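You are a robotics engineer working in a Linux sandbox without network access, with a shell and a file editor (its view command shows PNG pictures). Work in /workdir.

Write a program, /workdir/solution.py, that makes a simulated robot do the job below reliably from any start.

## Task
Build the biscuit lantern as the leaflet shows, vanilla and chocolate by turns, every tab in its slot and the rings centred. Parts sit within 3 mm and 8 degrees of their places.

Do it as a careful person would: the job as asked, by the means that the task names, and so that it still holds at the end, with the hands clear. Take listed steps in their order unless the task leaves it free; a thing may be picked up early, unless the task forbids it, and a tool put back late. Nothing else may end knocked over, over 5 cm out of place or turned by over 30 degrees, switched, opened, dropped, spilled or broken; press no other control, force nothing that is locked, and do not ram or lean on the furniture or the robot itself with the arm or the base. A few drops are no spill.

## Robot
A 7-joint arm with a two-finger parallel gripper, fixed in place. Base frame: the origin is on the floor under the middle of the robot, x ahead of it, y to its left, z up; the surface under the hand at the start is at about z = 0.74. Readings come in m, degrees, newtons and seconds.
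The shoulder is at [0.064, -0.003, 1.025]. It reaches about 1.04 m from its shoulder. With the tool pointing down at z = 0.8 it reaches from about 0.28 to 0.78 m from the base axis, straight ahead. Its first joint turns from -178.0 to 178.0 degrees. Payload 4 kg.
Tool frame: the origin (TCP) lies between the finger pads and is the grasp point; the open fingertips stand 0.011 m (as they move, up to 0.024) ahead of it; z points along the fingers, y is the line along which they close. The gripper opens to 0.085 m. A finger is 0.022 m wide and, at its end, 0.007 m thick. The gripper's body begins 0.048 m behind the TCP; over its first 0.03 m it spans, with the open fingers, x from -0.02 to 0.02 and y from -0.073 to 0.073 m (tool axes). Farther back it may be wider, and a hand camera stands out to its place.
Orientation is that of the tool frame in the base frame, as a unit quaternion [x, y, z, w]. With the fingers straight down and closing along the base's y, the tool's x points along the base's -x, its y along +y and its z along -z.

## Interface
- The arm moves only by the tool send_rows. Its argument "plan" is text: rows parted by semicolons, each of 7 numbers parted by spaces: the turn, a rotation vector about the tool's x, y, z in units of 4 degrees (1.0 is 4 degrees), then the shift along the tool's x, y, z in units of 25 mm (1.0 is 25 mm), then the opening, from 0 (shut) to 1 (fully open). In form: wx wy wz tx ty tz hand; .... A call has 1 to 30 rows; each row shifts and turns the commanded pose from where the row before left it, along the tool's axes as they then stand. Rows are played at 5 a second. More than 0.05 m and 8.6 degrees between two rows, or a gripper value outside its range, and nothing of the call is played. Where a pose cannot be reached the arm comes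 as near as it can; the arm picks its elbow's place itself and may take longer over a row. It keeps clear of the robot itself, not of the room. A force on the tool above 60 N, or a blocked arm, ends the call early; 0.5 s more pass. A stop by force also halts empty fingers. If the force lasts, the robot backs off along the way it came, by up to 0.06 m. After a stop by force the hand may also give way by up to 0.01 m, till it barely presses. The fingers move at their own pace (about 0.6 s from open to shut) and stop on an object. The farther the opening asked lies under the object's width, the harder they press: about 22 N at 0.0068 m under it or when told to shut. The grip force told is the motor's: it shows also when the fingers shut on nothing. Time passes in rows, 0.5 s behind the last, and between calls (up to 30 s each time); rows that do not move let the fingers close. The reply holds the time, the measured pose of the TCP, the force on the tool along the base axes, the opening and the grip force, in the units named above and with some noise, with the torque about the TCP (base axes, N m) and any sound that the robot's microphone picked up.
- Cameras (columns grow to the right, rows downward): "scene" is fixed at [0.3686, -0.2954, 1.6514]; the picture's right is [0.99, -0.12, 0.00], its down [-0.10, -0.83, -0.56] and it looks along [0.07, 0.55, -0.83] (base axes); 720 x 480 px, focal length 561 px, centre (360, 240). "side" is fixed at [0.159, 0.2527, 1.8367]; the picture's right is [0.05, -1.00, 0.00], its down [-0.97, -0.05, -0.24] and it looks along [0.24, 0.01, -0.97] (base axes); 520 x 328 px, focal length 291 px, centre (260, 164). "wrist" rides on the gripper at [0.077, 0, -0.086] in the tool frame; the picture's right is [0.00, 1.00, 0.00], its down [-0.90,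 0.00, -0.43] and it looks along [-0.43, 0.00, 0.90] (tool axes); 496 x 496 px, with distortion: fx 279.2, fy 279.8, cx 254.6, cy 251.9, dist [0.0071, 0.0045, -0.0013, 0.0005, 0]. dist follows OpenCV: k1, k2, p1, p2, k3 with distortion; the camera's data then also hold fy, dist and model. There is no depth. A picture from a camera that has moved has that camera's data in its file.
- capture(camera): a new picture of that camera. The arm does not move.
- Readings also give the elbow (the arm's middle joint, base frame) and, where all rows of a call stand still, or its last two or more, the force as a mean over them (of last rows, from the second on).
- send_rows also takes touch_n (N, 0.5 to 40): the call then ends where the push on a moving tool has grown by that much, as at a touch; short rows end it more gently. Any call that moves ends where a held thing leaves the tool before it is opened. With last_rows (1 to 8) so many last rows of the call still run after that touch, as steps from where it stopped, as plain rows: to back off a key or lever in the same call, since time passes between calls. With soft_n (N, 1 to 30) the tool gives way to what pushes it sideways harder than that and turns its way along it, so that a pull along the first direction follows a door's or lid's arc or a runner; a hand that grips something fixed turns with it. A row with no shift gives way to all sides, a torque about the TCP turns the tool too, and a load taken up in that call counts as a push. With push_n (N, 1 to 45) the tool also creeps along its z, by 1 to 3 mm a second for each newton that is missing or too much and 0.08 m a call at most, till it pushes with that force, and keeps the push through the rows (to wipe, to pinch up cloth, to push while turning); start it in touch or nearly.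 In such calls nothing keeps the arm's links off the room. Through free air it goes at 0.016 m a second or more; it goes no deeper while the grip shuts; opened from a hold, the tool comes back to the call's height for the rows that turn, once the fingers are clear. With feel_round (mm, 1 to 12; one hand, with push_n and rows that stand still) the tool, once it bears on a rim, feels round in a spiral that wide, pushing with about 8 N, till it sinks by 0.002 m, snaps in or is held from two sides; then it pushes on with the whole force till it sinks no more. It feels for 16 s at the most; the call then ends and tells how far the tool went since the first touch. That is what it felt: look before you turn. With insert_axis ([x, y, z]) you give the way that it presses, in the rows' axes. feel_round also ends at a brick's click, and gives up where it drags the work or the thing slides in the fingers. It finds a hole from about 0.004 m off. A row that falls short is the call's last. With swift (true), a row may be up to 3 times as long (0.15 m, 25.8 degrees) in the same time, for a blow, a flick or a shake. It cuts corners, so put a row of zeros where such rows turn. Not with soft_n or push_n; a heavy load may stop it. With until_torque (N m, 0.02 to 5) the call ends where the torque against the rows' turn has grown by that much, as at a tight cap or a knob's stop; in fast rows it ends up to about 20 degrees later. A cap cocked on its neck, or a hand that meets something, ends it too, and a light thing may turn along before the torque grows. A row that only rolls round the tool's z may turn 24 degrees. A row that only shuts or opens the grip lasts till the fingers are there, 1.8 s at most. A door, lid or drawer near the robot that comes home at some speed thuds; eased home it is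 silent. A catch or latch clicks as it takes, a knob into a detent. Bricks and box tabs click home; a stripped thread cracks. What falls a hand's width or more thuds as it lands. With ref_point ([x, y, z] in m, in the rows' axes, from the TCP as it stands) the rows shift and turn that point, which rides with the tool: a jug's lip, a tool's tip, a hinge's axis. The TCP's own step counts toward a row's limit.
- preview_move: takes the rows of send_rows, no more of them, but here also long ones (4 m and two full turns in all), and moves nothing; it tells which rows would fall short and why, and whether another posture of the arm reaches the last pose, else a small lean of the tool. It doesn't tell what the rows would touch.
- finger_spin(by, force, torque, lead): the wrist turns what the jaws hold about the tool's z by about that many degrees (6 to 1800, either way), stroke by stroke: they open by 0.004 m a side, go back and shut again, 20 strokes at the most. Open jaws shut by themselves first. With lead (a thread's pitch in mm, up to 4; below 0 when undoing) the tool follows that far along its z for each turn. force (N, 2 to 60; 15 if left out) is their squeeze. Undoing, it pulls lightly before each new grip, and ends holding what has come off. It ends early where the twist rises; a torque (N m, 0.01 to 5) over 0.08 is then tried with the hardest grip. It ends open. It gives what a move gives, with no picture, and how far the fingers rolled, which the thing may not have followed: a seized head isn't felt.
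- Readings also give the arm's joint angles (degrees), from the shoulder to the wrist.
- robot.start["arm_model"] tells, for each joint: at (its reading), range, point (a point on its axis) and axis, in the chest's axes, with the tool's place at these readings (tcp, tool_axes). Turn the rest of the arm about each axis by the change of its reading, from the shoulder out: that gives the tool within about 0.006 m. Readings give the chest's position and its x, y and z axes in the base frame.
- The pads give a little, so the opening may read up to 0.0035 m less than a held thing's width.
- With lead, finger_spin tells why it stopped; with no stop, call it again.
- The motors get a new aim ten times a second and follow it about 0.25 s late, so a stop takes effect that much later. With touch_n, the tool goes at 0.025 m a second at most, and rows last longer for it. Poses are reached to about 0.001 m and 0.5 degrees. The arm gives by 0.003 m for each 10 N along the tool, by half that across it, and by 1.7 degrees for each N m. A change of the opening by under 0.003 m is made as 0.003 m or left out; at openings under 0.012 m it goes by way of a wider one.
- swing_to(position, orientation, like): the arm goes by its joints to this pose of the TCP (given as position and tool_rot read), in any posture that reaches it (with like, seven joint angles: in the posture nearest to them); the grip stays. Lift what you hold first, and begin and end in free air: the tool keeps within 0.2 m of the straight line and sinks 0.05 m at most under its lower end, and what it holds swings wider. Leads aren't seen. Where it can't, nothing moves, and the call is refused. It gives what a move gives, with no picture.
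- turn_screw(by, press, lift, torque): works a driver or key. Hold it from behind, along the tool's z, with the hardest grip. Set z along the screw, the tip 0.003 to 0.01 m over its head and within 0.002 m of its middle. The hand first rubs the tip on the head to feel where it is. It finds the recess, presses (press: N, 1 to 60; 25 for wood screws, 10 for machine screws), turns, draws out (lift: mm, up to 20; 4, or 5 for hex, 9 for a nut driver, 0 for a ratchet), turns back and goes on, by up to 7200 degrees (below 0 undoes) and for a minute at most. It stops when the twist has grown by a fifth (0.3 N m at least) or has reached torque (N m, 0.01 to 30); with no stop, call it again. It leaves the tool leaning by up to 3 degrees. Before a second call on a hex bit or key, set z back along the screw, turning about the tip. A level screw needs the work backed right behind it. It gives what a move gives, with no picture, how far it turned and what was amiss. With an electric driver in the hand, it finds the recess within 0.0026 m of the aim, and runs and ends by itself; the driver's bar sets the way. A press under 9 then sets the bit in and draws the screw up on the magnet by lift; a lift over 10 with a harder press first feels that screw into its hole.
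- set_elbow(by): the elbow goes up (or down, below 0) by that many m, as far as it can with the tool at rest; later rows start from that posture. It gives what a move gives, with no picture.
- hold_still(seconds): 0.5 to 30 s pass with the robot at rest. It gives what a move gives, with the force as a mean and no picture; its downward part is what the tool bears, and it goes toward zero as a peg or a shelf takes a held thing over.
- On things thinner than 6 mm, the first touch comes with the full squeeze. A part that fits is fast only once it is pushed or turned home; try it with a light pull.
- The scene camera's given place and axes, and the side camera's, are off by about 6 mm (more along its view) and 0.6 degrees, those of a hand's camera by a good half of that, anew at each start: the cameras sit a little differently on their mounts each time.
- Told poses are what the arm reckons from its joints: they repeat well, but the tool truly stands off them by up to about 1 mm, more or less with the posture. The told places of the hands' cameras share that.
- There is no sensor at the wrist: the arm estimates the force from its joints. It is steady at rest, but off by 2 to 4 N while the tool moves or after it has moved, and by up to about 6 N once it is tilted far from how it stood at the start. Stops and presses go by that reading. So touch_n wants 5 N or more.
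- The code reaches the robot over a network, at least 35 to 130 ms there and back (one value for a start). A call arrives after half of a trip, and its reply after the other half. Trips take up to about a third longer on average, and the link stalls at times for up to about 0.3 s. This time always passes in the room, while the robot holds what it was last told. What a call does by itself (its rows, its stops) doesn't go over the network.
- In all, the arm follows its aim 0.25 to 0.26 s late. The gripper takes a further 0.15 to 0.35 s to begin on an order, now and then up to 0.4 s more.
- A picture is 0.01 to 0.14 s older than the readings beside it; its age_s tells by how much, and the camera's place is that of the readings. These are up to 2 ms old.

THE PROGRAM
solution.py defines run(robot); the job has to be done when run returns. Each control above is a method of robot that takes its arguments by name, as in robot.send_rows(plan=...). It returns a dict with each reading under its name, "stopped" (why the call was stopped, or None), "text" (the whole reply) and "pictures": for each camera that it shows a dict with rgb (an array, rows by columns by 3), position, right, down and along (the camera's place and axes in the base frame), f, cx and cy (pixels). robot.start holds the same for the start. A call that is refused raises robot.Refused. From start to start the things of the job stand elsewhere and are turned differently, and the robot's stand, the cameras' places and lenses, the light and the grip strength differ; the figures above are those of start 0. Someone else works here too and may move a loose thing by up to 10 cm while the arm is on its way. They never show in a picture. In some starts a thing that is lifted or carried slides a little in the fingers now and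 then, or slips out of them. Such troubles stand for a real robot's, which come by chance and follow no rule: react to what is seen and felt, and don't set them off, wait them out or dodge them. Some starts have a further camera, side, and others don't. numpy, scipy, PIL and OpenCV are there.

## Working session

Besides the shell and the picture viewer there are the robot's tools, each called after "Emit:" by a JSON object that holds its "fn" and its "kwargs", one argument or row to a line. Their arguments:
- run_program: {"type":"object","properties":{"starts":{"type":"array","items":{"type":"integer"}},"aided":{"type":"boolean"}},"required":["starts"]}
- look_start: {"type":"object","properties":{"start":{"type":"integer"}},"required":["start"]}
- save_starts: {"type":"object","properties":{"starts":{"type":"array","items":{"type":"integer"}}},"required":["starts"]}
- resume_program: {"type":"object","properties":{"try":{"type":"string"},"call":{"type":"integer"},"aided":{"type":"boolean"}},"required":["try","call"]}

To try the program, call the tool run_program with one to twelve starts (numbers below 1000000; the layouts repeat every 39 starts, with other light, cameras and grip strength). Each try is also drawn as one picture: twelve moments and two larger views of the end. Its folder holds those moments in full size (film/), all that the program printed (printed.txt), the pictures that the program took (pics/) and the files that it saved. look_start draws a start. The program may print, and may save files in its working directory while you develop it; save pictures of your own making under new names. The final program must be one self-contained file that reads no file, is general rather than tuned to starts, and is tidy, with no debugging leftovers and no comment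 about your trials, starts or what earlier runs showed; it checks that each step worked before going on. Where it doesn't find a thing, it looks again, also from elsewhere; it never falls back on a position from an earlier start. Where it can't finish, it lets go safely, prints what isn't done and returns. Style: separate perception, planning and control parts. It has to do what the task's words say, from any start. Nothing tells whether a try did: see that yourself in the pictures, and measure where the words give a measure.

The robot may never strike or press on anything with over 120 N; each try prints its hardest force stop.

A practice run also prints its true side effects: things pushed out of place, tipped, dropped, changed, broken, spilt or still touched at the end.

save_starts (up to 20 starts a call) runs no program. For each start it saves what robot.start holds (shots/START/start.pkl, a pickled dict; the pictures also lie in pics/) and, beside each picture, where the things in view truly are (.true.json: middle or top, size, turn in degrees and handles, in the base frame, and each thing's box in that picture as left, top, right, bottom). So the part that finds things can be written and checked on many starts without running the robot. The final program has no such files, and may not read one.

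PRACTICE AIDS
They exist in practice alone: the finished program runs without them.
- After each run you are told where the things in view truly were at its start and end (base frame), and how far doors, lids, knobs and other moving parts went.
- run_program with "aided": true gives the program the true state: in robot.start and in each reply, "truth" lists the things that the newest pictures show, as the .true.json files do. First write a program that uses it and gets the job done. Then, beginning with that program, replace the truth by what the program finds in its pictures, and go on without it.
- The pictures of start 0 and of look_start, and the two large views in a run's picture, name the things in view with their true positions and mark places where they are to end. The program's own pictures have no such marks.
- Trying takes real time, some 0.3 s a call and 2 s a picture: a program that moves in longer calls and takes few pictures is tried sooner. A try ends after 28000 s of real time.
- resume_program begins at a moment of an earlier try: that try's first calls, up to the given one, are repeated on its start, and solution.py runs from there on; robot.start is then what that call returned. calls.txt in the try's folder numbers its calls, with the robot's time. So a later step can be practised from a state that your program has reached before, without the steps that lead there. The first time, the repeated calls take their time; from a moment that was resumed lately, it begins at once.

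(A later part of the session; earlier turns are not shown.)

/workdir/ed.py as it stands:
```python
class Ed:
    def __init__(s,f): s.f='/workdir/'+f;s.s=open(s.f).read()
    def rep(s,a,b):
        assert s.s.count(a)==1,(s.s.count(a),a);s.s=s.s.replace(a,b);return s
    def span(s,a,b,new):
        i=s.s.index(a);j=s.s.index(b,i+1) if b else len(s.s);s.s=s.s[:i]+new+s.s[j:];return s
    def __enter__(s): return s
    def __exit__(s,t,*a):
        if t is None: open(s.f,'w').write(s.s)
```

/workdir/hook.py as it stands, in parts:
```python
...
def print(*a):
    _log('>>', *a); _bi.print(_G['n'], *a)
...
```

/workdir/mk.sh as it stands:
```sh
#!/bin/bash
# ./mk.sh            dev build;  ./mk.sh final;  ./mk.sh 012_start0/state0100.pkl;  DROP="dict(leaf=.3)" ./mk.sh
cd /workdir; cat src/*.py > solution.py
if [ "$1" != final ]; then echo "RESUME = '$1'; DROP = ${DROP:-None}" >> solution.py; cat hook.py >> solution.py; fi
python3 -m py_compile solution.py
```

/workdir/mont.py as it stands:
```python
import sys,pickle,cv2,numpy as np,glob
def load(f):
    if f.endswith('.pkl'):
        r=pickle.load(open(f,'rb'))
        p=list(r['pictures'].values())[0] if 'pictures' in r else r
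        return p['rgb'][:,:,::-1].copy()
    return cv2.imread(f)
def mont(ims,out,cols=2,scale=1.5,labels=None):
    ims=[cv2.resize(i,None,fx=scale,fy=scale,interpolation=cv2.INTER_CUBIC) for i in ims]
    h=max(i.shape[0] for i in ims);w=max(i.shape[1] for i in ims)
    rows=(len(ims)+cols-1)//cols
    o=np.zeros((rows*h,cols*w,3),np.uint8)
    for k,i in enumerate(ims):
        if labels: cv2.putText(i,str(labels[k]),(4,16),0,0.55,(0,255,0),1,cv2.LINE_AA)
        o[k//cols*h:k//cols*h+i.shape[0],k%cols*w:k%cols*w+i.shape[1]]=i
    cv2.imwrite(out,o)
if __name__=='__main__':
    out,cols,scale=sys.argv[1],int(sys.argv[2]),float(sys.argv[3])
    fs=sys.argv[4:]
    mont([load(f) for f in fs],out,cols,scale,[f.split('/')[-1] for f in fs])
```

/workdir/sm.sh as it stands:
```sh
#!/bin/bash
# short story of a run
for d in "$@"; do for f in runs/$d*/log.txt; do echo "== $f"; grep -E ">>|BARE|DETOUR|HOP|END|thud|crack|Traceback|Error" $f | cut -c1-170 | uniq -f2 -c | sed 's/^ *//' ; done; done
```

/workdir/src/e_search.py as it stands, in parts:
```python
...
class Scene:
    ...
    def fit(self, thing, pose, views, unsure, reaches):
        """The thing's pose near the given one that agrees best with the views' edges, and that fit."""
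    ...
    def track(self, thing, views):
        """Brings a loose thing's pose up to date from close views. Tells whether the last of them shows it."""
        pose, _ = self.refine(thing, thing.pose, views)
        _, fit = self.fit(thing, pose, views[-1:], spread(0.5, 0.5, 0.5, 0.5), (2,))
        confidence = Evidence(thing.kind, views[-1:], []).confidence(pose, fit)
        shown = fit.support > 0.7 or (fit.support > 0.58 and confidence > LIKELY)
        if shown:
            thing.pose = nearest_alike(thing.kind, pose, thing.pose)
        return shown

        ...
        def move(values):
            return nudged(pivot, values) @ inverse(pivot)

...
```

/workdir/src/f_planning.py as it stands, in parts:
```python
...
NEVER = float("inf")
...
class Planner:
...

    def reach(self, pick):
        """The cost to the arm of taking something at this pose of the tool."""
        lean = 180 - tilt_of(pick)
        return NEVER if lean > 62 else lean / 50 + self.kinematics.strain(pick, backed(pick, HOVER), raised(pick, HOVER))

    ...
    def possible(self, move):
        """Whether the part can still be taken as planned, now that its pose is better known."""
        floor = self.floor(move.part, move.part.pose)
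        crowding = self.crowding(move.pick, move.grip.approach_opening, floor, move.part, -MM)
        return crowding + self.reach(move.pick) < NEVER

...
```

```bash
cd /workdir && sed -n 50,75p runs/026_start39/log.txt | cut -c1-220; cat sv.py; python3 sv.py 026_start39 1.3 3 ov 46 51 53
```

```text
 87  270  recall 0.74 [366.6 116.4 757.6] y56.4 t90.0
 87  270 CHOOSE candle [366.7 116.4 757.6] y-123.5 t90.0 w36 cost 7.6 lean 50/40 [137  81  47 -14] [  92   42   61 -141]  8.4s
 90  285  track True 0.81/0.82 0.75/0.76 0.75/0.76 0.76/0.75 [(0.74, 0.73), (0.74, 0.73), (0.68, 0.76)] [0.5 0.8 -2.8 -1.1 0.7 -0.0] T[ 3.6 -4.4 -0.5] y2 t90
 92  287  track True 0.77/0.78 0.61/0.57 0.62/0.58 0.71/0.66 [(0.39, 0.71)] [0.0 0.7 0.5 1.8 -1.0 -0.0] T[ 3.3 -4.  -0.1] y-0 t90
 93  289  settle [0.3 -0.3 -0.2 -0.2 0.2 -0.1]
 94  292  feel True [0.1 -0.4 0.0 -0.0 -0.0 0.1]
 95  294  shut 0.0>36.3/29.9
 96  296    load 36.3/29.5
 96  296  route [(0.896), (0.828)] 0.2s
 97  298 REFUSED swing_to it found no way there; nothing moved
100  308  held 0.74/0.69 [0.7 -1.0 -0.3 1.0 0.4 0.4] dent 0.7 0.4s T[ 0.  -0.1 -1.7] y4 t2
100  308  follow True 0.97/0.98 [0.4 -0.1 -0.6 0.0 -0.0 -0.0] T?
102  311  feel True left 14.6
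103  311  held 0.79/0.76 [1.7 -0.9 0.5 0.8 2.5 0.5] dent 0.8 0.4s T[ 0.2 -0.3 -1.1] y4 t2
103  311  follow True 0.90/0.84 [-0.0 -0.1 0.1 0.0 -0.0 -0.0] T?
104  312  settle [0.3 -0.2 0.6 0.1 -0.2 -0.0]
105  315  feel True left 0.7
106  315  held 0.78/0.73 [1.7 -0.9 0.4 0.7 2.5 -0.1] dent 0.7 0.4s T[-0.2 -0.3 -0.9] y4 t1
109  319  follow True 0.94/0.95 [-0.2 0.1 0.1 -0.0 -0.0 0.0] T?
109  319  seated candle True 0.92/0.92 0.92/0.87 [0.4 -0.6 0.0 0.0 0.0 0.0] T[-0.7  0.  -1.5] y4 t0
109  319 ==== STEP 1 vanilla window
109  319 CHOOSE vanilla window [626.1 265.3 761.6] y-45.0 t0.0 w7 cost 0.0 lean 0/0 [ 60   0  66 109] [106   0  42  91]  0.3s
110  321  route [(0.994), (0.934)] 0.2s
113  336  track True 0.89/0.91 0.88/0.90 0.88/0.90 0.89/0.90 [(0.75, 0.89)] [-0.2 -0.0 -0.0 -0.0 -0.0 0.3] T[-0.3  0.3  0. ] y0 t0
115  337  track True 0.91/0.92 0.90/0.91 0.91/0.91 0.95/0.96 [(0.75, 0.95)] [0.1 0.0 0.1 0.0 0.0 -0.1] T[-0.3  0.3  0.1] y0 t0
116  338  settle [0.1 -0.1 0.1 -0.1 0.1 -0.0]
from dev import *
# python3 sv.py run scale cols [raw] [crop=x0,y0,x1,y1] n1 n2 ...
run,scale,cols=sys.argv[1],float(sys.argv[2]),int(sys.argv[3]);ims=[];lab=[];raw=False;c=(0,0,496,496)
for a in sys.argv[4:]:
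    if a=='raw': raw=True;continue
    if a=='ov': raw=False;continue
    if a.startswith('crop'): c=list(map(int,a[5:].split(',')));continue
    v,S=recall(run,int(a));items=[(t.shape,t.pose) for t in S.known() if t.shape.colour and t.kind is not LEAFLET]
    if v.load: items.append((v.load.shape,v.tool@v.in_hand))
    im=drawn(v,[] if raw else items,scale);ims.append(im[int(c[1]*scale):int(c[3]*scale),int(c[0]*scale):int(c[2]*scale)].copy());lab.append(a)
mont(ims,'v/a.png',cols,1,lab)
```

View /workdir/v/a.png

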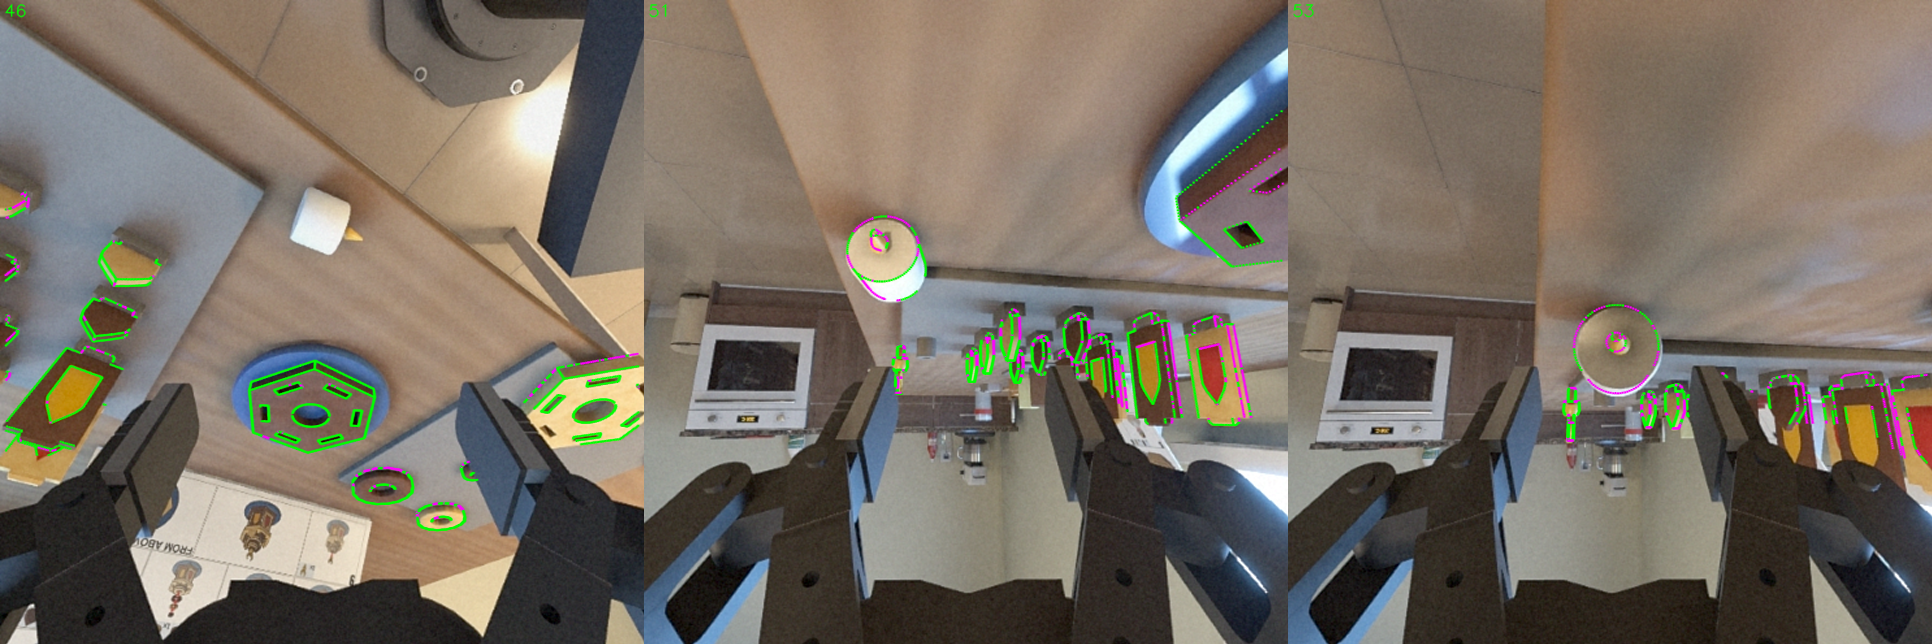

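```bash
cd /workdir && cat runs/0{1[5-9],2}*/log.txt | grep -o ">> .*" | sed 's/[0-9.]\+//g' | cut -c1-90 | sort | uniq -c | sort -rn | head -50; ls runs | wc -l; ls runs | tail -70 | tr '\n' ' '
```

```text
     40 >> Trying again: there is no way to take the vanilla window
     20 >> Trying again: there is no way to take the chocolate window
     17 >> Trying again: there is no way to take the finial
     17 >> Trying again: there is no way to take the candle
     15 >> Trying again: there is no way to take the vanilla leaf
     12 >> Trying again: the finial was not found
     10 >> Trying again: there is no way to take the small ring
      9 >> Trying again: there is no way to take the large ring
      8 >> Trying again: the candle was not where it was seen
      8 >> Trying again: the candle lies otherwise than it seemed
      7 >> Trying again: the vanilla window slipped out of the fingers
      7 >> Trying again: the arm was stopped on its way
      6 >> Trying again: there was no room to take the roof
      6 >> Trying again: the smallest ring was not where it was seen
      6 >> Trying again: the roof slipped out of the fingers
      5 >> Trying again: there was no room to take the finial
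      5 >> Trying again: there is no clear way for the hand
      5 >> Trying again: the small ring was not where it was seen
      5 >> Trying again: the finial lies otherwise than it seemed
      5 >> Trying again: the chocolate window slipped out of the fingers
      4 >> Trying again: there was no room to take the large ring
      4 >> Trying again: there is no way to take the smallest ring
      4 >> Trying again: the finial was not where it was seen
      4 >> Trying again: the finial does not go into its seat
      4 >> Trying again: the candle slipped out of the fingers
      4 >> Not done: the vanilla window could not be put in its place Not in place: vanilla window
      4 >> Not done: the finial could not be put in its place Not in place: finial
      3 >> Trying again: the vanilla leaf was not where it was seen
      3 >> Trying again: the vanilla leaf slipped out of the fingers
      3 >> Trying again: the middle ring slipped out of the fingers
      3 >> Trying again: the finial slipped out of the fingers
      3 >> INJECT drop vanilla window  [  ] y- t
      3 >> INJECT drop vanilla window  [   ] y- t
      2 >> Trying again: the small ring lies otherwise than it seemed
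      2 >> Trying again: the roof was not where it was seen
      2 >> Trying again: the fingers did not get hold of the small ring
      2 >> Trying again: the candle was not found
      2 >> Not done: the vanilla leaf could not be put in its place Not in place: vanilla leaf, fi
      2 >> Not done: the roof could not be put in its place Not in place: roof, largest ring, larg
      2 >> Not done: the chocolate window could not be put in its place Not in place: chocolate wi
      2 >> Not done: the candle could not be put in its place Not in place: candle, vanilla window
      2 >> INJECT drop chocolate window  [ - ] y- t
      1 >> the chocolate leaf has moved
      1 >> Trying again: there is no way to take the chocolate leaf
      1 >> Trying again: the vanilla window was not where it was seen
      1 >> Trying again: the vanilla leaf was not found
      1 >> Trying again: the smallest ring slipped out of the fingers
      1 >> Trying again: the small ring slipped out of the fingers
      1 >> Trying again: the roof does not go into its seat
      1 >> Trying again: the middle ring was not where it was seen
76
009_start0 010_start11 010_start26 010_start28 010_start29 010_start34 010_start4 011_start0 012_start4 013_start1 013_start2 013_start4 014_start2 014_start4 015_start3 015_start4 015_start43 016_start3 016_start4 017_start12 017_start3 018_start0 018_start11 018_start12 018_start26 018_start29 018_start3 019_start12 020_start12 021_start10 021_start11 021_start12 021_start2 021_start26 021_start28 021_start34 021_start35 022_start26 023_start13 023_start18 023_start21 023_start25 023_start26 023_start30 023_start35 023_start37 024_start13 024_start21 024_start25 024_start26 024_start30 024_start31 024_start35 024_start37 025_start64 025_start65 025_start69 025_start70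 025_start72 025_start74 025_start75 025_start76 026_start39 026_start42 026_start50 026_start64 026_start68 026_start69 026_start70 026_start74 
```

```bash
cd /workdir && grep -H -E "leaf was not where|window was not where|leaf has moved|roof was not where|finial was not where" runs/0{1,2}*/log.txt | cut -c1-150; grep -H -B3 -A4 -E "leaf has moved" runs/0{1,2}*/log.txt | cut -c1-200 | head -30; echo; grep -H "slipped" runs/0{1,2}*/log.txt | cut -d/ -f2 | uniq -c | tr '\n' ' '; echo; grep -l INJECT runs/0*/log.txt | cut -d/ -f2 | tr '\n' ' '
```

```text
runs/012_start4/log.txt:264   586 >> Trying again: the vanilla window was not where it was seen.
runs/013_start1/log.txt:299  556 >> Trying again: the roof was not where it was seen.
runs/013_start1/log.txt:341  647 >> Trying again: the roof was not where it was seen.
runs/013_start4/log.txt:273  526 >> Trying again: the roof was not where it was seen.
runs/013_start4/log.txt:314  609 >> Trying again: the roof was not where it was seen.
runs/013_start4/log.txt:355  696 >> Trying again: the roof was not where it was seen.
runs/013_start4/log.txt:396  783 >> Trying again: the roof was not where it was seen.
runs/013_start4/log.txt:437  867 >> Trying again: the roof was not where it was seen.
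runs/013_start4/log.txt:486  967 >> Trying again: the roof was not where it was seen.
runs/015_start43/log.txt:106  218 >> the chocolate leaf has moved
runs/016_start3/log.txt:459  777 >> Trying again: the chocolate leaf has moved.
runs/016_start3/log.txt:464  781 >> Trying again: the chocolate leaf was not where it was seen.
runs/016_start4/log.txt:208  406 >> Trying again: the roof was not where it was seen.
runs/018_start26/log.txt:552  935 >> Trying again: the finial was not where it was seen.
runs/018_start26/log.txt:587 1026 >> Trying again: the finial was not where it was seen.
runs/023_start25/log.txt:298  494 >> Trying again: the roof was not where it was seen.
runs/024_start25/log.txt:1053 1613 >> Trying again: the finial was not where it was seen.
runs/024_start35/log.txt:202  382 >> Trying again: the vanilla window was not where it was seen.
runs/024_start37/log.txt:1092 1893 >> Trying again: the vanilla leaf was not where it was seen.
runs/024_start37/log.txt:1328 2650 >> Trying again: the vanilla leaf was not where it was seen.
runs/024_start37/log.txt:1910 4385 >> Trying again: the vanilla leaf was not where it was seen.
runs/025_start64/log.txt:968 1576 >> Trying again: the finial was not where it was seen.
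runs/015_start43/log.txt-102  210 CHOOSE chocolate leaf [ 419.6 -171.7  761.9] y-88.9 t0.0 w34 cost 0.6 lean 0/0 [114   0  30  26] [ 109    0   36 -103]  0.7s
runs/015_start43/log.txt-103  212  route [(0.909), (0.879)] 0.1s
runs/015_start43/log.txt-106  218  track True 0.91/0.90 0.86/0.84 0.88/0.88 0.89/0.86 [(0.72, 0.89)] [1.3 -2.2 -5.5 -0.0 -0.0 0.6] T[ 2.  -2.6 -5.3] y1 t0
runs/015_start43/log.txt:106  218 >> the chocolate leaf has moved
runs/015_start43/log.txt-106  218 CHOOSE chocolate leaf [ 421.3 -256.7  761.9] y-88.9 t0.0 w34 cost 0.6 lean 0/0 [106   0  35  36] [ 109    0   36 -103]  0.7s
runs/015_start43/log.txt-109  221  track True 0.88/0.88 0.84/0.81 0.84/0.82 0.84/0.81 [(0.63, 0.84)] [0.1 0.7 -0.1 -0.0 -0.0 0.3] T[ 0.8 -0.   0.1] y0 t0
runs/015_start43/log.txt-111  223  track True 0.87/0.87 0.82/0.79 0.82/0.79 0.87/0.81 [(0.62, 0.87)] [0.4 -0.1 -0.0 -0.0 0.0 0.9] T[ 1.2 -0.1  0.1] y1 t0
runs/015_start43/log.txt-112  224  settle [0.2 0.0 -0.3 -0.0 0.2 0.3]
--
runs/016_start3/log.txt-455  771 CHOOSE chocolate leaf [580.  120.5 762.2] y-45.0 t0.0 w34 cost 1.4 lean 0/0 [85  0 47 31] [84  0 58 44]  0.9s
runs/016_start3/log.txt-456  773  route [(0.958), (0.882)] 0.1s
runs/016_start3/log.txt-459  777  track True 0.88/0.89 0.82/0.81 0.87/0.87 0.87/0.86 [(0.55, 0.87)] [1.1 -2.7 -5.5 -0.0 0.0 0.2] T[ 0.7 -2.4 -5. ] y0 t0
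runs/016_start3/log.txt:459  777 >> Trying again: the chocolate leaf has moved.
runs/016_start3/log.txt-459  777 CHOOSE chocolate leaf [578.8 117.8 756.7] y-44.8 t0.0 w34 cost 1.7 lean 0/0 [86  0 46 32] [84  0 58 44]  1.0s
runs/016_start3/log.txt-462  780  track True 0.82/0.81 0.84/0.84 0.85/0.84 0.85/0.84 [(0.55, 0.85)] [0.2 -0.0 0.0 0.0 -0.0 0.0] T[ 1.  -2.4 -5. ] y0 t0
runs/016_start3/log.txt-464  781  track False 0.84/0.84 0.60/0.55 0.79/0.78 0.79/0.73 [(0.41, 0.79)] [0.0 0.0 0.0 0.0 0.0 0.0] T[ 1.  -2.4 -5. ] y0 t0
runs/016_start3/log.txt-464  781 >> Trying again: the chocolate leaf was not where it was seen.

      2 018_start11       1 021_start35       3 023_start18       2 023_start21       1 023_start25       2 023_start26       3 023_start30       1 023_start35       1 023_start37       2 024_start13       3 024_start21       1 024_start25       2 024_start26       1 024_start30       1 024_start31       1 024_start35       3 024_start37       2 025_start65       2 025_start74       1 026_start70 
023_start18 023_start21 023_start25 023_start26 023_start30 023_start35 023_start37 024_start13 024_start21 024_start25 024_start26 024_start30 024_start31 024_start35 024_start37 
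```

```bash
cd /workdir && cat > /tmp/e2.py <<'E'
from ed import Ed
with Ed('src/e_search.py') as e:
    e.rep('''        """Brings a loose thing's pose up to date from close views. Tells whether the last of them shows it."""
''','''        """Brings a loose thing's pose up to date from close views. Tells whether the last of them shows it.

        A thing may stand out badly from one side, so less is asked for each search that has found it here again.
        """
''')
    e.rep('''shown = fit.support > 0.7 or (''','''shown = fit.support > max(0.7 - 0.13 * thing.searches, 0.38) or (''')
with Ed('src/f_planning.py') as e:
    e.rep('''    def reach(self, pick):''','''    def reach(self, pick, most_lean=62):''')
    e.rep('''return NEVER if lean > 62 else''','''return NEVER if lean > most_lean else''')
    e.rep('''crowding + self.reach(move.pick) < NEVER''','''crowding + self.reach(move.pick, 68) < NEVER''')
E
python3 - < /tmp/e2.py && ./mk.sh
```

```text
(no output)
```

Emit:
{"fn": "run_program", "kwargs": {
  "starts": [79,83,84,85,87,92,93,94],
  "aided": true
}}

```text
start 79: the program ran to its end; ended at 1518 s after 1011 calls; force stops 0; side effects: none; picture: runs/027_start79/film.png
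truly, at the start (base frame, m): vanilla window biscuit middle [0.631, 0.335, 0.799], turned -48.0 degrees; chocolate leaf biscuit middle [0.531, 0.244, 0.775], turned -48.0 degrees; chocolate window biscuit middle [0.583, 0.291, 0.799], turned -48.0 degrees; vanilla leaf biscuit middle [0.487, 0.203, 0.775], turned -48.0 degrees; vanilla window biscuit middle [0.688, 0.272, 0.799], turned -48.0 degrees; chocolate leaf biscuit middle [0.589, 0.181, 0.775], turned -48.0 degrees; chocolate window biscuit middle [0.64, 0.228, 0.799], turned -48.0 degrees; vanilla leaf biscuit middle [0.544, 0.14, 0.775], turned -48.0 degrees; vanilla window biscuit middle [0.745, 0.21, 0.799], turned -48.0 degrees; chocolate leaf biscuit middle [0.646, 0.118, 0.775], turned -48.0 degrees; chocolate window biscuit middle [0.698, 0.166, 0.799], turned -48.0 degrees; vanilla leaf biscuit middle [0.602, 0.078, 0.775], turned -48.0 degrees; battery candle middle [0.428, 0.158, 0.774], turned -169.0 degrees; roof biscuit middle [0.162, 0.512, 0.757], turned -49.0 degrees; largest ring biscuit middle [0.319, 0.613, 0.755], turned -49.0 degrees; large ring biscuit middle [0.223, 0.75, 0.755], turned 117.0 degrees
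truly, at the end (base frame, m): vanilla window biscuit middle [0.369, 0.369, 0.801], turned -45.0 degrees; chocolate leaf biscuit middle [0.449, 0.39, 0.871], turned 75.0 degrees; chocolate window biscuit middle [0.416, 0.357, 0.801], turned -165.0 degrees; vanilla leaf biscuit middle [0.415, 0.357, 0.871], turned -165.0 degrees; vanilla window biscuit middle [0.449, 0.39, 0.801], turned -105.0 degrees; chocolate leaf biscuit middle [0.369, 0.369, 0.871], turned -45.0 degrees; chocolate window biscuit middle [0.437, 0.437, 0.801], turned 135.0 degrees; vanilla leaf biscuit middle [0.437, 0.436, 0.871], turned -46.0 degrees; vanilla window biscuit middle [0.39, 0.449, 0.801], turned -165.0 degrees; chocolate leaf biscuit middle [0.391, 0.449, 0.871], turned -165.0 degrees; chocolate window biscuit middle [0.356, 0.416, 0.801], turned -105.0 degrees; vanilla leaf biscuit middle [0.357, 0.416, 0.871], turned 75.0 degrees; battery candle middle [0.403, 0.404, 0.776], turned -125.0 degrees; roof biscuit middle [0.403, 0.403, 0.851], turned -165.0 degrees; largest ring biscuit middle [0.404, 0.403, 0.863], turned -67.0 degrees; large ring biscuit middle [0.403, 0.403, 0.874], turned 180.0 degrees
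323 Trying again: the roof was not where it was seen.

start 83: the program ran to its end; ended at 1526 s after 1104 calls; force stops 0; side effects: none; picture: runs/027_start83/film.png
truly, at the start (base frame, m): vanilla window biscuit middle [0.565, -0.193, 0.799], turned -89.0 degrees; chocolate leaf biscuit middle [0.43, -0.195, 0.775], turned -89.0 degrees; chocolate window biscuit middle [0.5, -0.194, 0.799], turned -89.0 degrees; vanilla leaf biscuit middle [0.37, -0.196, 0.775], turned -89.0 degrees; vanilla window biscuit middle [0.566, -0.278, 0.799], turned -89.0 degrees; chocolate leaf biscuit middle [0.431, -0.28, 0.775], turned -89.0 degrees; chocolate window biscuit middle [0.501, -0.279, 0.799], turned -89.0 degrees; vanilla leaf biscuit middle [0.371, -0.281, 0.775], turned -89.0 degrees; vanilla window biscuit middle [0.567, -0.363, 0.799], turned -89.0 degrees; chocolate leaf biscuit middle [0.432, -0.365, 0.775], turned -89.0 degrees; chocolate window biscuit middle [0.502, -0.364, 0.799], turned -89.0 degrees; vanilla leaf biscuit middle [0.372, -0.366, 0.775], turned -89.0 degrees; battery candle middle [0.344, -0.143, 0.774], turned 100.0 degrees; roof biscuit middle [0.338, 0.212, 0.757], turned -116.0 degrees; largest ring biscuit middle [0.529, 0.157, 0.755], turned -31.0 degrees; large ring biscuit middle [0.57, 0.338, 0.755], turned -97.0 degrees
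truly, at the end (base frame, m): vanilla window biscuit middle [0.422, 0.0, 0.801], turned -90.0 degrees; chocolate leaf biscuit middle [0.422, 0.0, 0.871], turned -90.0 degrees; chocolate window biscuit middle [0.445, -0.042, 0.801], turned 150.0 degrees; vanilla leaf biscuit middle [0.447, 0.042, 0.871], turned 30.0 degrees; vanilla window biscuit middle [0.494, -0.041, 0.801], turned -150.0 degrees; chocolate leaf biscuit middle [0.493, -0.042, 0.871], turned -150.0 degrees; chocolate window biscuit middle [0.519, 0.0, 0.801], turned 90.0 degrees; vanilla leaf biscuit middle [0.518, 0.001, 0.871], turned -90.0 degrees; vanilla window biscuit middle [0.494, 0.042, 0.801], turned -30.0 degrees; chocolate leaf biscuit middle [0.495, 0.042, 0.871], turned -30.0 degrees; chocolate window biscuit middle [0.446, 0.042, 0.801], turned 30.0 degrees; vanilla leaf biscuit middle [0.446, -0.041, 0.871], turned -30.0 degrees; battery candle middle [0.47, 0.001, 0.776], turned 112.0 degrees; roof biscuit middle [0.47, 0.0, 0.851], turned 150.0 degrees; largest ring biscuit middle [0.47, 0.0, 0.863], turned -68.0 degrees; large ring biscuit middle [0.47, 0.0, 0.874], turned 180.0 degrees

start 84: the program ran to its end; ended at 1285 s after 899 calls; force stops 0; side effects: none; picture: runs/027_start84/film.png
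truly, at the start (base frame, m): vanilla window biscuit middle [0.558, 0.337, 0.799], turned -47.0 degrees; chocolate leaf biscuit middle [0.459, 0.244, 0.775], turned -47.0 degrees; chocolate window biscuit middle [0.51, 0.292, 0.799], turned -47.0 degrees; vanilla leaf biscuit middle [0.415, 0.204, 0.775], turned -47.0 degrees; vanilla window biscuit middle [0.616, 0.274, 0.799], turned -47.0 degrees; chocolate leaf biscuit middle [0.517, 0.182, 0.775], turned -47.0 degrees; chocolate window biscuit middle [0.568, 0.23, 0.799], turned -47.0 degrees; vanilla leaf biscuit middle [0.473, 0.141, 0.775], turned -47.0 degrees; vanilla window biscuit middle [0.674, 0.212, 0.799], turned -47.0 degrees; chocolate leaf biscuit middle [0.575, 0.12, 0.775], turned -47.0 degrees; chocolate window biscuit middle [0.626, 0.168, 0.799], turned -47.0 degrees; vanilla leaf biscuit middle [0.531, 0.079, 0.775], turned -47.0 degrees; battery candle middle [0.345, 0.19, 0.774], turned -108.0 degrees; roof biscuit middle [0.075, 0.462, 0.757], turned 7.0 degrees; largest ring biscuit middle [0.274, 0.607, 0.755], turned -163.0 degrees; large ring biscuit middle [0.182, 0.761, 0.755], turned -28.0 degrees
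truly, at the end (base frame, m): vanilla window biscuit middle [0.299, 0.369, 0.801], turned -45.0 degrees; chocolate leaf biscuit middle [0.379, 0.392, 0.871], turned -105.0 degrees; chocolate window biscuit middle [0.345, 0.357, 0.801], turned -165.0 degrees; vanilla leaf biscuit middle [0.287, 0.416, 0.871], turned -105.0 degrees; vanilla window biscuit middle [0.379, 0.391, 0.801], turned -105.0 degrees; chocolate leaf biscuit middle [0.299, 0.369, 0.871], turned -45.0 degrees; chocolate window biscuit middle [0.367, 0.437, 0.801], turned 135.0 degrees; vanilla leaf biscuit middle [0.346, 0.358, 0.871], turned 15.0 degrees; vanilla window biscuit middle [0.32, 0.449, 0.801], turned -165.0 degrees; chocolate leaf biscuit middle [0.319, 0.45, 0.871], turned 15.0 degrees; chocolate window biscuit middle [0.286, 0.416, 0.801], turned -105.0 degrees; vanilla leaf biscuit middle [0.366, 0.438, 0.871], turned -45.0 degrees; battery candle middle [0.333, 0.404, 0.776], turned -65.0 degrees; roof biscuit middle [0.333, 0.403, 0.851], turned 15.0 degrees; largest ring biscuit middle [0.332, 0.404, 0.863], turned -90.0 degrees; large ring biscuit middle [0.333, 0.403, 0.874], turned 45.0 degrees

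start 85: the program ran to its end; ended at 1485 s after 1016 calls; force stops 0; side effects: none; picture: runs/027_start85/film.png
truly, at the start (base frame, m): vanilla window biscuit middle [0.524, 0.338, 0.799], turned -40.0 degrees; chocolate leaf biscuit middle [0.438, 0.234, 0.775], turned -40.0 degrees; chocolate window biscuit middle [0.483, 0.288, 0.799], turned -40.0 degrees; vanilla leaf biscuit middle [0.399, 0.188, 0.775], turned -40.0 degrees; vanilla window biscuit middle [0.589, 0.283, 0.799], turned -40.0 degrees; chocolate leaf biscuit middle [0.503, 0.18, 0.775], turned -40.0 degrees; chocolate window biscuit middle [0.548, 0.233, 0.799], turned -40.0 degrees; vanilla leaf biscuit middle [0.464, 0.134, 0.775], turned -40.0 degrees; vanilla window biscuit middle [0.655, 0.228, 0.799], turned -40.0 degrees; chocolate leaf biscuit middle [0.568, 0.125, 0.775], turned -40.0 degrees; chocolate window biscuit middle [0.613, 0.179, 0.799], turned -40.0 degrees; vanilla leaf biscuit middle [0.529, 0.079, 0.775], turned -40.0 degrees; battery candle middle [0.317, 0.165, 0.774], turned 57.0 degrees; roof biscuit middle [0.098, 0.467, 0.757], turned -16.0 degrees; largest ring biscuit middle [0.276, 0.567, 0.755], turned 129.0 degrees; large ring biscuit middle [0.15, 0.744, 0.755], turned -46.0 degrees
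truly, at the end (base frame, m): vanilla window biscuit middle [0.298, 0.369, 0.801], turned -45.0 degrees; chocolate leaf biscuit middle [0.298, 0.37, 0.871], turned -46.0 degrees; chocolate window biscuit middle [0.345, 0.357, 0.801], turned -165.0 degrees; vanilla leaf biscuit middle [0.287, 0.417, 0.871], turned -105.0 degrees; vanilla window biscuit middle [0.379, 0.391, 0.801], turned -105.0 degrees; chocolate leaf biscuit middle [0.378, 0.391, 0.871], turned -105.0 degrees; chocolate window biscuit middle [0.367, 0.437, 0.801], turned 135.0 degrees; vanilla leaf biscuit middle [0.345, 0.358, 0.871], turned 15.0 degrees; vanilla window biscuit middle [0.32, 0.45, 0.801], turned -165.0 degrees; chocolate leaf biscuit middle [0.32, 0.45, 0.871], turned 15.0 degrees; chocolate window biscuit middle [0.286, 0.416, 0.801], turned -105.0 degrees; vanilla leaf biscuit middle [0.366, 0.438, 0.871], turned -46.0 degrees; battery candle middle [0.333, 0.403, 0.776], turned -143.0 degrees; roof biscuit middle [0.332, 0.404, 0.851], turned 15.0 degrees; largest ring biscuit middle [0.333, 0.404, 0.863], turned 90.0 degrees; large ring biscuit middle [0.333, 0.404, 0.874], turned 180.0 degrees

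start 87: the program ran to its end; ended at 1492 s after 1018 calls; force stops 0; side effects: none; picture: runs/027_start87/film.png
truly, at the start (base frame, m): vanilla window biscuit middle [0.616, 0.279, 0.799], turned -45.0 degrees; chocolate leaf biscuit middle [0.521, 0.183, 0.775], turned -45.0 degrees; chocolate window biscuit middle [0.571, 0.233, 0.799], turned -45.0 degrees; vanilla leaf biscuit middle [0.479, 0.141, 0.775], turned -45.0 degrees; vanilla window biscuit middle [0.677, 0.219, 0.799], turned -45.0 degrees; chocolate leaf biscuit middle [0.582, 0.123, 0.775], turned -45.0 degrees; chocolate window biscuit middle [0.631, 0.173, 0.799], turned -45.0 degrees; vanilla leaf biscuit middle [0.539, 0.081, 0.775], turned -45.0 degrees; vanilla window biscuit middle [0.737, 0.159, 0.799], turned -45.0 degrees; chocolate leaf biscuit middle [0.642, 0.064, 0.775], turned -45.0 degrees; chocolate window biscuit middle [0.691, 0.113, 0.799], turned -45.0 degrees; vanilla leaf biscuit middle [0.6, 0.021, 0.775], turned -45.0 degrees; battery candle middle [0.434, 0.128, 0.774], turned 71.0 degrees; roof biscuit middle [0.151, 0.415, 0.757], turned -75.0 degrees; largest ring biscuit middle [0.286, 0.569, 0.755], turned -81.0 degrees; large ring biscuit middle [0.214, 0.669, 0.755], turned -143.0 degrees
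truly, at the end (base frame, m): vanilla window biscuit middle [0.369, 0.299, 0.801], turned -45.0 degrees; chocolate leaf biscuit middle [0.37, 0.299, 0.871], turned -45.0 degrees; chocolate window biscuit middle [0.416, 0.286, 0.801], turned -165.0 degrees; vanilla leaf biscuit middle [0.416, 0.286, 0.871], turned -165.0 degrees; vanilla window biscuit middle [0.45, 0.32, 0.801], turned -105.0 degrees; chocolate leaf biscuit middle [0.45, 0.32, 0.871], turned -105.0 degrees; chocolate window biscuit middle [0.437, 0.366, 0.801], turned 135.0 degrees; vanilla leaf biscuit middle [0.438, 0.366, 0.871], turned -45.0 degrees; vanilla window biscuit middle [0.39, 0.379, 0.801], turned -165.0 degrees; chocolate leaf biscuit middle [0.392, 0.378, 0.871], turned -165.0 degrees; chocolate window biscuit middle [0.357, 0.345, 0.801], turned 75.0 degrees; vanilla leaf biscuit middle [0.358, 0.345, 0.871], turned 75.0 degrees; battery candle middle [0.403, 0.332, 0.776], turned 87.0 degrees; roof biscuit middle [0.404, 0.333, 0.851], turned 135.0 degrees; largest ring biscuit middle [0.404, 0.334, 0.863], turned -135.0 degrees; large ring biscuit middle [0.404, 0.333, 0.874], turned -135.0 degrees

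start 92: the program ran to its end; ended at 1686 s after 1135 calls; force stops 0; side effects: none; picture: runs/027_start92/film.png
truly, at the start (base frame, m): vanilla window biscuit middle [0.583, -0.105, 0.799], turned -95.0 degrees; chocolate leaf biscuit middle [0.448, -0.092, 0.775], turned -95.0 degrees; chocolate window biscuit middle [0.518, -0.099, 0.799], turned -95.0 degrees; vanilla leaf biscuit middle [0.389, -0.087, 0.775], turned -95.0 degrees; vanilla window biscuit middle [0.575, -0.189, 0.799], turned -95.0 degrees; chocolate leaf biscuit middle [0.441, -0.177, 0.775], turned -95.0 degrees; chocolate window biscuit middle [0.51, -0.183, 0.799], turned -95.0 degrees; vanilla leaf biscuit middle [0.381, -0.171, 0.775], turned -95.0 degrees; vanilla window biscuit middle [0.567, -0.274, 0.799], turned -95.0 degrees; chocolate leaf biscuit middle [0.433, -0.261, 0.775], turned -95.0 degrees; chocolate window biscuit middle [0.502, -0.268, 0.799], turned -95.0 degrees; vanilla leaf biscuit middle [0.373, -0.256, 0.775], turned -95.0 degrees; battery candle middle [0.305, -0.075, 0.774], turned 61.0 degrees; roof biscuit middle [0.327, 0.3, 0.757], turned -180.0 degrees; largest ring biscuit middle [0.556, 0.326, 0.755], turned -91.0 degrees; large ring biscuit middle [0.611, 0.479, 0.755], turned -6.0 degrees
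truly, at the end (base frame, m): vanilla window biscuit middle [0.423, 0.1, 0.801], turned -90.0 degrees; chocolate leaf biscuit middle [0.422, 0.101, 0.871], turned -90.0 degrees; chocolate window biscuit middle [0.446, 0.058, 0.801], turned 150.0 degrees; vanilla leaf biscuit middle [0.446, 0.142, 0.871], turned 30.0 degrees; vanilla window biscuit middle [0.494, 0.058, 0.801], turned -150.0 degrees; chocolate leaf biscuit middle [0.494, 0.058, 0.871], turned -150.0 degrees; chocolate window biscuit middle [0.518, 0.1, 0.801], turned 90.0 degrees; vanilla leaf biscuit middle [0.518, 0.101, 0.871], turned -90.0 degrees; vanilla window biscuit middle [0.494, 0.141, 0.801], turned 150.0 degrees; chocolate leaf biscuit middle [0.495, 0.142, 0.871], turned -30.0 degrees; chocolate window biscuit middle [0.446, 0.142, 0.801], turned -150.0 degrees; vanilla leaf biscuit middle [0.446, 0.059, 0.871], turned -30.0 degrees; battery candle middle [0.47, 0.1, 0.776], turned -2.0 degrees; roof biscuit middle [0.47, 0.1, 0.851], turned -90.0 degrees; largest ring biscuit middle [0.471, 0.1, 0.863], turned -135.0 degrees; large ring biscuit middle [0.47, 0.1, 0.874], turned -112.0 degrees
575 Trying again: the small ring was not where it was seen.
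587 Trying again: the small ring was not where it was seen.

start 93: the program ran to its end; ended at 1274 s after 902 calls; force stops 0; side effects: none; picture: runs/027_start93/film.png
truly, at the start (base frame, m): vanilla window biscuit middle [0.57, -0.18, 0.799], turned -86.0 degrees; chocolate leaf biscuit middle [0.435, -0.19, 0.775], turned -86.0 degrees; chocolate window biscuit middle [0.505, -0.185, 0.799], turned -86.0 degrees; vanilla leaf biscuit middle [0.376, -0.195, 0.775], turned -86.0 degrees; vanilla window biscuit middle [0.577, -0.264, 0.799], turned -86.0 degrees; chocolate leaf biscuit middle [0.442, -0.275, 0.775], turned -86.0 degrees; chocolate window biscuit middle [0.512, -0.27, 0.799], turned -86.0 degrees; vanilla leaf biscuit middle [0.382, -0.28, 0.775], turned -86.0 degrees; vanilla window biscuit middle [0.583, -0.349, 0.799], turned -86.0 degrees; chocolate leaf biscuit middle [0.449, -0.36, 0.775], turned -86.0 degrees; chocolate window biscuit middle [0.518, -0.354, 0.799], turned -86.0 degrees; vanilla leaf biscuit middle [0.389, -0.364, 0.775], turned -86.0 degrees; battery candle middle [0.311, -0.172, 0.774], turned 74.0 degrees; roof biscuit middle [0.315, 0.224, 0.757], turned -109.0 degrees; largest ring biscuit middle [0.574, 0.187, 0.755], turned -137.0 degrees; large ring biscuit middle [0.566, 0.356, 0.755], turned 56.0 degrees
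truly, at the end (base frame, m): vanilla window biscuit middle [0.422, 0.0, 0.801], turned -90.0 degrees; chocolate leaf biscuit middle [0.422, 0.0, 0.871], turned -90.0 degrees; chocolate window biscuit middle [0.446, -0.042, 0.801], turned 150.0 degrees; vanilla leaf biscuit middle [0.519, 0.0, 0.871], turned -90.0 degrees; vanilla window biscuit middle [0.494, -0.041, 0.801], turned -150.0 degrees; chocolate leaf biscuit middle [0.494, -0.041, 0.871], turned -150.0 degrees; chocolate window biscuit middle [0.518, 0.0, 0.801], turned -90.0 degrees; vanilla leaf biscuit middle [0.447, 0.042, 0.871], turned 30.0 degrees; vanilla window biscuit middle [0.494, 0.042, 0.801], turned -30.0 degrees; chocolate leaf biscuit middle [0.495, 0.042, 0.871], turned -30.0 degrees; chocolate window biscuit middle [0.446, 0.041, 0.801], turned 30.0 degrees; vanilla leaf biscuit middle [0.447, -0.041, 0.871], turned -30.0 degrees; battery candle middle [0.47, 0.0, 0.776], turned 122.0 degrees; roof biscuit middle [0.47, 0.0, 0.851], turned -150.0 degrees; largest ring biscuit middle [0.471, 0.0, 0.863], turned 158.0 degrees; large ring biscuit middle [0.47, 0.0, 0.874], turned 0.0 degrees
445 Trying again: the middle ring was not where it was seen.

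start 94: the program ran to its end; ended at 1329 s after 946 calls; force stops 0; side effects: none; picture: runs/027_start94/film.png
truly, at the start (base frame, m): vanilla window biscuit middle [0.564, -0.242, 0.799], turned -84.0 degrees; chocolate leaf biscuit middle [0.43, -0.256, 0.775], turned -84.0 degrees; chocolate window biscuit middle [0.5, -0.249, 0.799], turned -84.0 degrees; vanilla leaf biscuit middle [0.37, -0.262, 0.775], turned -84.0 degrees; vanilla window biscuit middle [0.573, -0.327, 0.799], turned -84.0 degrees; chocolate leaf biscuit middle [0.439, -0.341, 0.775], turned -84.0 degrees; chocolate window biscuit middle [0.509, -0.333, 0.799], turned -84.0 degrees; vanilla leaf biscuit middle [0.379, -0.347, 0.775], turned -84.0 degrees; vanilla window biscuit middle [0.582, -0.411, 0.799], turned -84.0 degrees; chocolate leaf biscuit middle [0.448, -0.425, 0.775], turned -84.0 degrees; chocolate window biscuit middle [0.517, -0.418, 0.799], turned -84.0 degrees; vanilla leaf biscuit middle [0.388, -0.431, 0.775], turned -84.0 degrees; battery candle middle [0.299, -0.286, 0.774], turned -171.0 degrees; roof biscuit middle [0.361, 0.179, 0.757], turned 111.0 degrees; largest ring biscuit middle [0.53, 0.173, 0.755], turned -126.0 degrees; large ring biscuit middle [0.604, 0.286, 0.755], turned -80.0 degrees
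truly, at the end (base frame, m): vanilla window biscuit middle [0.422, -0.05, 0.801], turned -90.0 degrees; chocolate leaf biscuit middle [0.422, -0.051, 0.871], turned -90.0 degrees; chocolate window biscuit middle [0.446, -0.091, 0.801], turned -30.0 degrees; vanilla leaf biscuit middle [0.447, -0.093, 0.871], turned -30.0 degrees; vanilla window biscuit middle [0.494, -0.092, 0.801], turned 30.0 degrees; chocolate leaf biscuit middle [0.495, -0.092, 0.871], turned -150.0 degrees; chocolate window biscuit middle [0.519, -0.05, 0.801], turned 90.0 degrees; vanilla leaf biscuit middle [0.519, -0.05, 0.871], turned -90.0 degrees; vanilla window biscuit middle [0.494, -0.008, 0.801], turned -30.0 degrees; chocolate leaf biscuit middle [0.494, -0.009, 0.871], turned -30.0 degrees; chocolate window biscuit middle [0.445, -0.009, 0.801], turned 30.0 degrees; vanilla leaf biscuit middle [0.446, -0.009, 0.871], turned -150.0 degrees; battery candle middle [0.47, -0.05, 0.776], turned -147.0 degrees; roof biscuit middle [0.47, -0.051, 0.851], turned -30.0 degrees; largest ring biscuit middle [0.471, -0.05, 0.863], turned -135.0 degrees; large ring biscuit middle [0.47, -0.051, 0.874], turned -22.0 degrees
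```

```bash
cd /workdir && ./sm.sh 027 && cat > ends.py <<'E'
# python3 ends.py 027 [026 ...]: last wrist pictures and the last film frame of each run -> v/a.png
import sys,glob,cv2,numpy as np
from mont import mont
ims=[];lab=[]
for a in sys.argv[1:]:
    for d in sorted(glob.glob('runs/%s*'%a)):
        f=sorted(glob.glob(d+'/film/*.png'))[-1];im=cv2.imread(f)
        ims.append(cv2.resize(im,(480,int(480*im.shape[0]/im.shape[1]))));lab.append(d[5:])
mont(ims,'v/a.png',4,1,lab)
E
python3 ends.py 027; python3 -c "
import cv2,glob
print([cv2.imread(f).shape for f in glob.glob('runs/027_start94/film/*')][:2])"; grep -n -B4 -A9 "not where it was seen" runs/027_start92/log.txt | cut -c1-200
```

```text
== runs/027_start79/log.txt
1 323  531 >> Trying again: the roof was not where it was seen.
1 568  893 CHOOSE small ring [403.7 401.2 902.2] y-134.8 t0.1 w43 cost 1.8 lean 0/0 [80  0 63 40] [80  0 63 40] HOP 4.6s
1 651 1015 CHOOSE smallest ring [400.4 404.6 913. ] y-135.0 t0.1 w29 cost 2.6 lean 0/0 [79  0 65 17] [79  0 65 17] HOP 4.2s
1 1011 1518 END real 2397 cpu 123 rss 407
== runs/027_start83/log.txt
1 614  885 CHOOSE small ring [469.2   2.2 900.2] y179.6 t0.1 w43 cost 2.0 lean 0/0 [105   0  52  21] [104   0  52  22] HOP 4.7s
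1 672  969 CHOOSE small ring [472.2   0.5 900.8] y179.7 t0.1 w43 cost 1.8 lean 0/0 [104   0  52  22] [104   0  52  22] HOP 3.5s
1 1104 1526 END real 2473 cpu 126 rss 406
== runs/027_start84/log.txt
1 899 1286 END real 2078 cpu 105 rss 407
== runs/027_start85/log.txt
1 1016 1485 END real 2538 cpu 109 rss 405
== runs/027_start87/log.txt
1 574  871 CHOOSE small ring [402.7 334.9 901.9] y-134.3 t0.1 w43 cost 1.8 lean 0/0 [91  0 58 23] [91  0 58 24] HOP 4.8s
1 620  943 CHOOSE small ring [405.1 335.2 901.6] y-134.4 t0.1 w43 cost 2.0 lean 0/0 [ 91   0  58 113] [ 91   0  58 114] HOP 3.7s
1 1018 1492 END real 2564 cpu 125 rss 404
== runs/027_start92/log.txt
2 575  878 >> Trying again: the small ring was not where it was seen.
1 665 1044 CHOOSE small ring [473.6 101.4 901.6] y179.8 t0.0 w43 cost 1.9 lean 0/0 [101   0  54 -13] [102   0  53 -13] HOP 3.7s
1 720 1122 CHOOSE small ring [473.2 100.  901.6] y179.1 t0.1 w43 cost 1.9 lean 0/0 [102   0  54  75] [102   0  53  75] HOP 3.6s
1 1135 1686 END real 2882 cpu 136 rss 407
== runs/027_start93/log.txt
1 445  658 >> Trying again: the middle ring was not where it was seen.
1 902 1274 END real 2226 cpu 114 rss 404
== runs/027_start94/log.txt
1 946 1329 END real 2145 cpu 111 rss 404
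[(400, 640, 3), (400, 640, 3)]
227-571  868 ==== STEP 11 small ring
228-571  868 CHOOSE small ring [320.5 524.4 765.2] y-100.9 t19.5 w43 cost 1.8 lean 20/0 [64 19 66 65] [102   0  53   8]  3.9s
229-572  873  route [(0.91), (0.866)] 0.1s
230-575  878  track False 0.45/0.43 0.45/0.44 [(0.44, 0.45)] [0.0 0.0 0.0 0.0 0.0 0.0] T[-149.1  423.1 -103. ] y-11 t0
231:575  878 >> Trying again: the small ring was not where it was seen.
232-575  878 == again 11 small ring
233-582  902  find small ring 3 [(0.81, '[322.6 523.1 760.4] y147.0 t0.0'), (0.09, '[172.7 612.4 723. ] y161.4 t64.8')]  T[-148.4  423.1 -108.1] y-10 t0 1.7s
234-582  902  recall 0.8 [322.6 523.1 760.4] y-100.9 t0.0
235-582  902 CHOOSE small ring [322.6 523.1 760.4] y147.0 t0.0 w43 cost 1.5 lean 0/0 [ 74   0  52 -28] [102   0  53   8]  2.9s
236-585  917  track True 0.78/0.82 0.74/0.72 0.75/0.73 0.75/0.76 [(0.8, 0.85), (0.8, 0.85), (0.73, 0.75)] [-0.1 0.0 0.1 -0.0 0.0 -0.7] T[-148.3  423.  -108.1] y-11 t0
237-587  918  track False 0.48/0.41 0.46/0.40 0.47/0.40 0.13/0.14 [(0.0, 0.13)] [0.0 0.0 0.0 0.0 0.0 0.0] T[-148.3  423.  -108.1] y-11 t0
238:587  918 >> Trying again: the small ring was not where it was seen.
239-587  918 == again 11 small ring
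240-594  942  find small ring 3 [(0.78, '[344.  452.1 760.2] y104.1 t0.0'), (0.12, '[215.2 655.7 720.5] y-163.8 t64.1')]  T[-127.   352.1 -108.3] y-8 t0 1.7s
241-594  942 CHOOSE small ring [344.  452.1 760.2] y104.1 t0.0 w43 cost 1.5 lean 0/0 [87  0 44 23] [102   0  53   8]  5.3s
242-597  955  track True 0.76/0.80 0.68/0.66 0.68/0.66 0.69/0.70 [(0.68, 0.69)] [0.3 0.2 0.2 0.0 0.0 0.4] T[-127.3  352.3 -108.1] y-8 t0
243-599  956  track True 0.75/0.80 0.71/0.70 0.71/0.70 0.77/0.78 [(0.72, 0.77)] [-0.1 -0.2 -0.2 -0.0 -0.0 -0.1] T[-127.1  352.3 -108.3] y-8 t0
244-601  959  settle [0.4 0.4 -0.0 -0.1 -0.1 -0.1]
245-602  962  feel True [0.2 0.1 -0.6 -0.2 -0.1 0.1]
246-640 1005  pinch 17 42.4>42.5/0.6 41.8>42.5/1.8/m1.6 41.6>42.5/1.7/m1.8
247-641 1008  route [(0.9), (0.97), (0.94)] 0.2s
```

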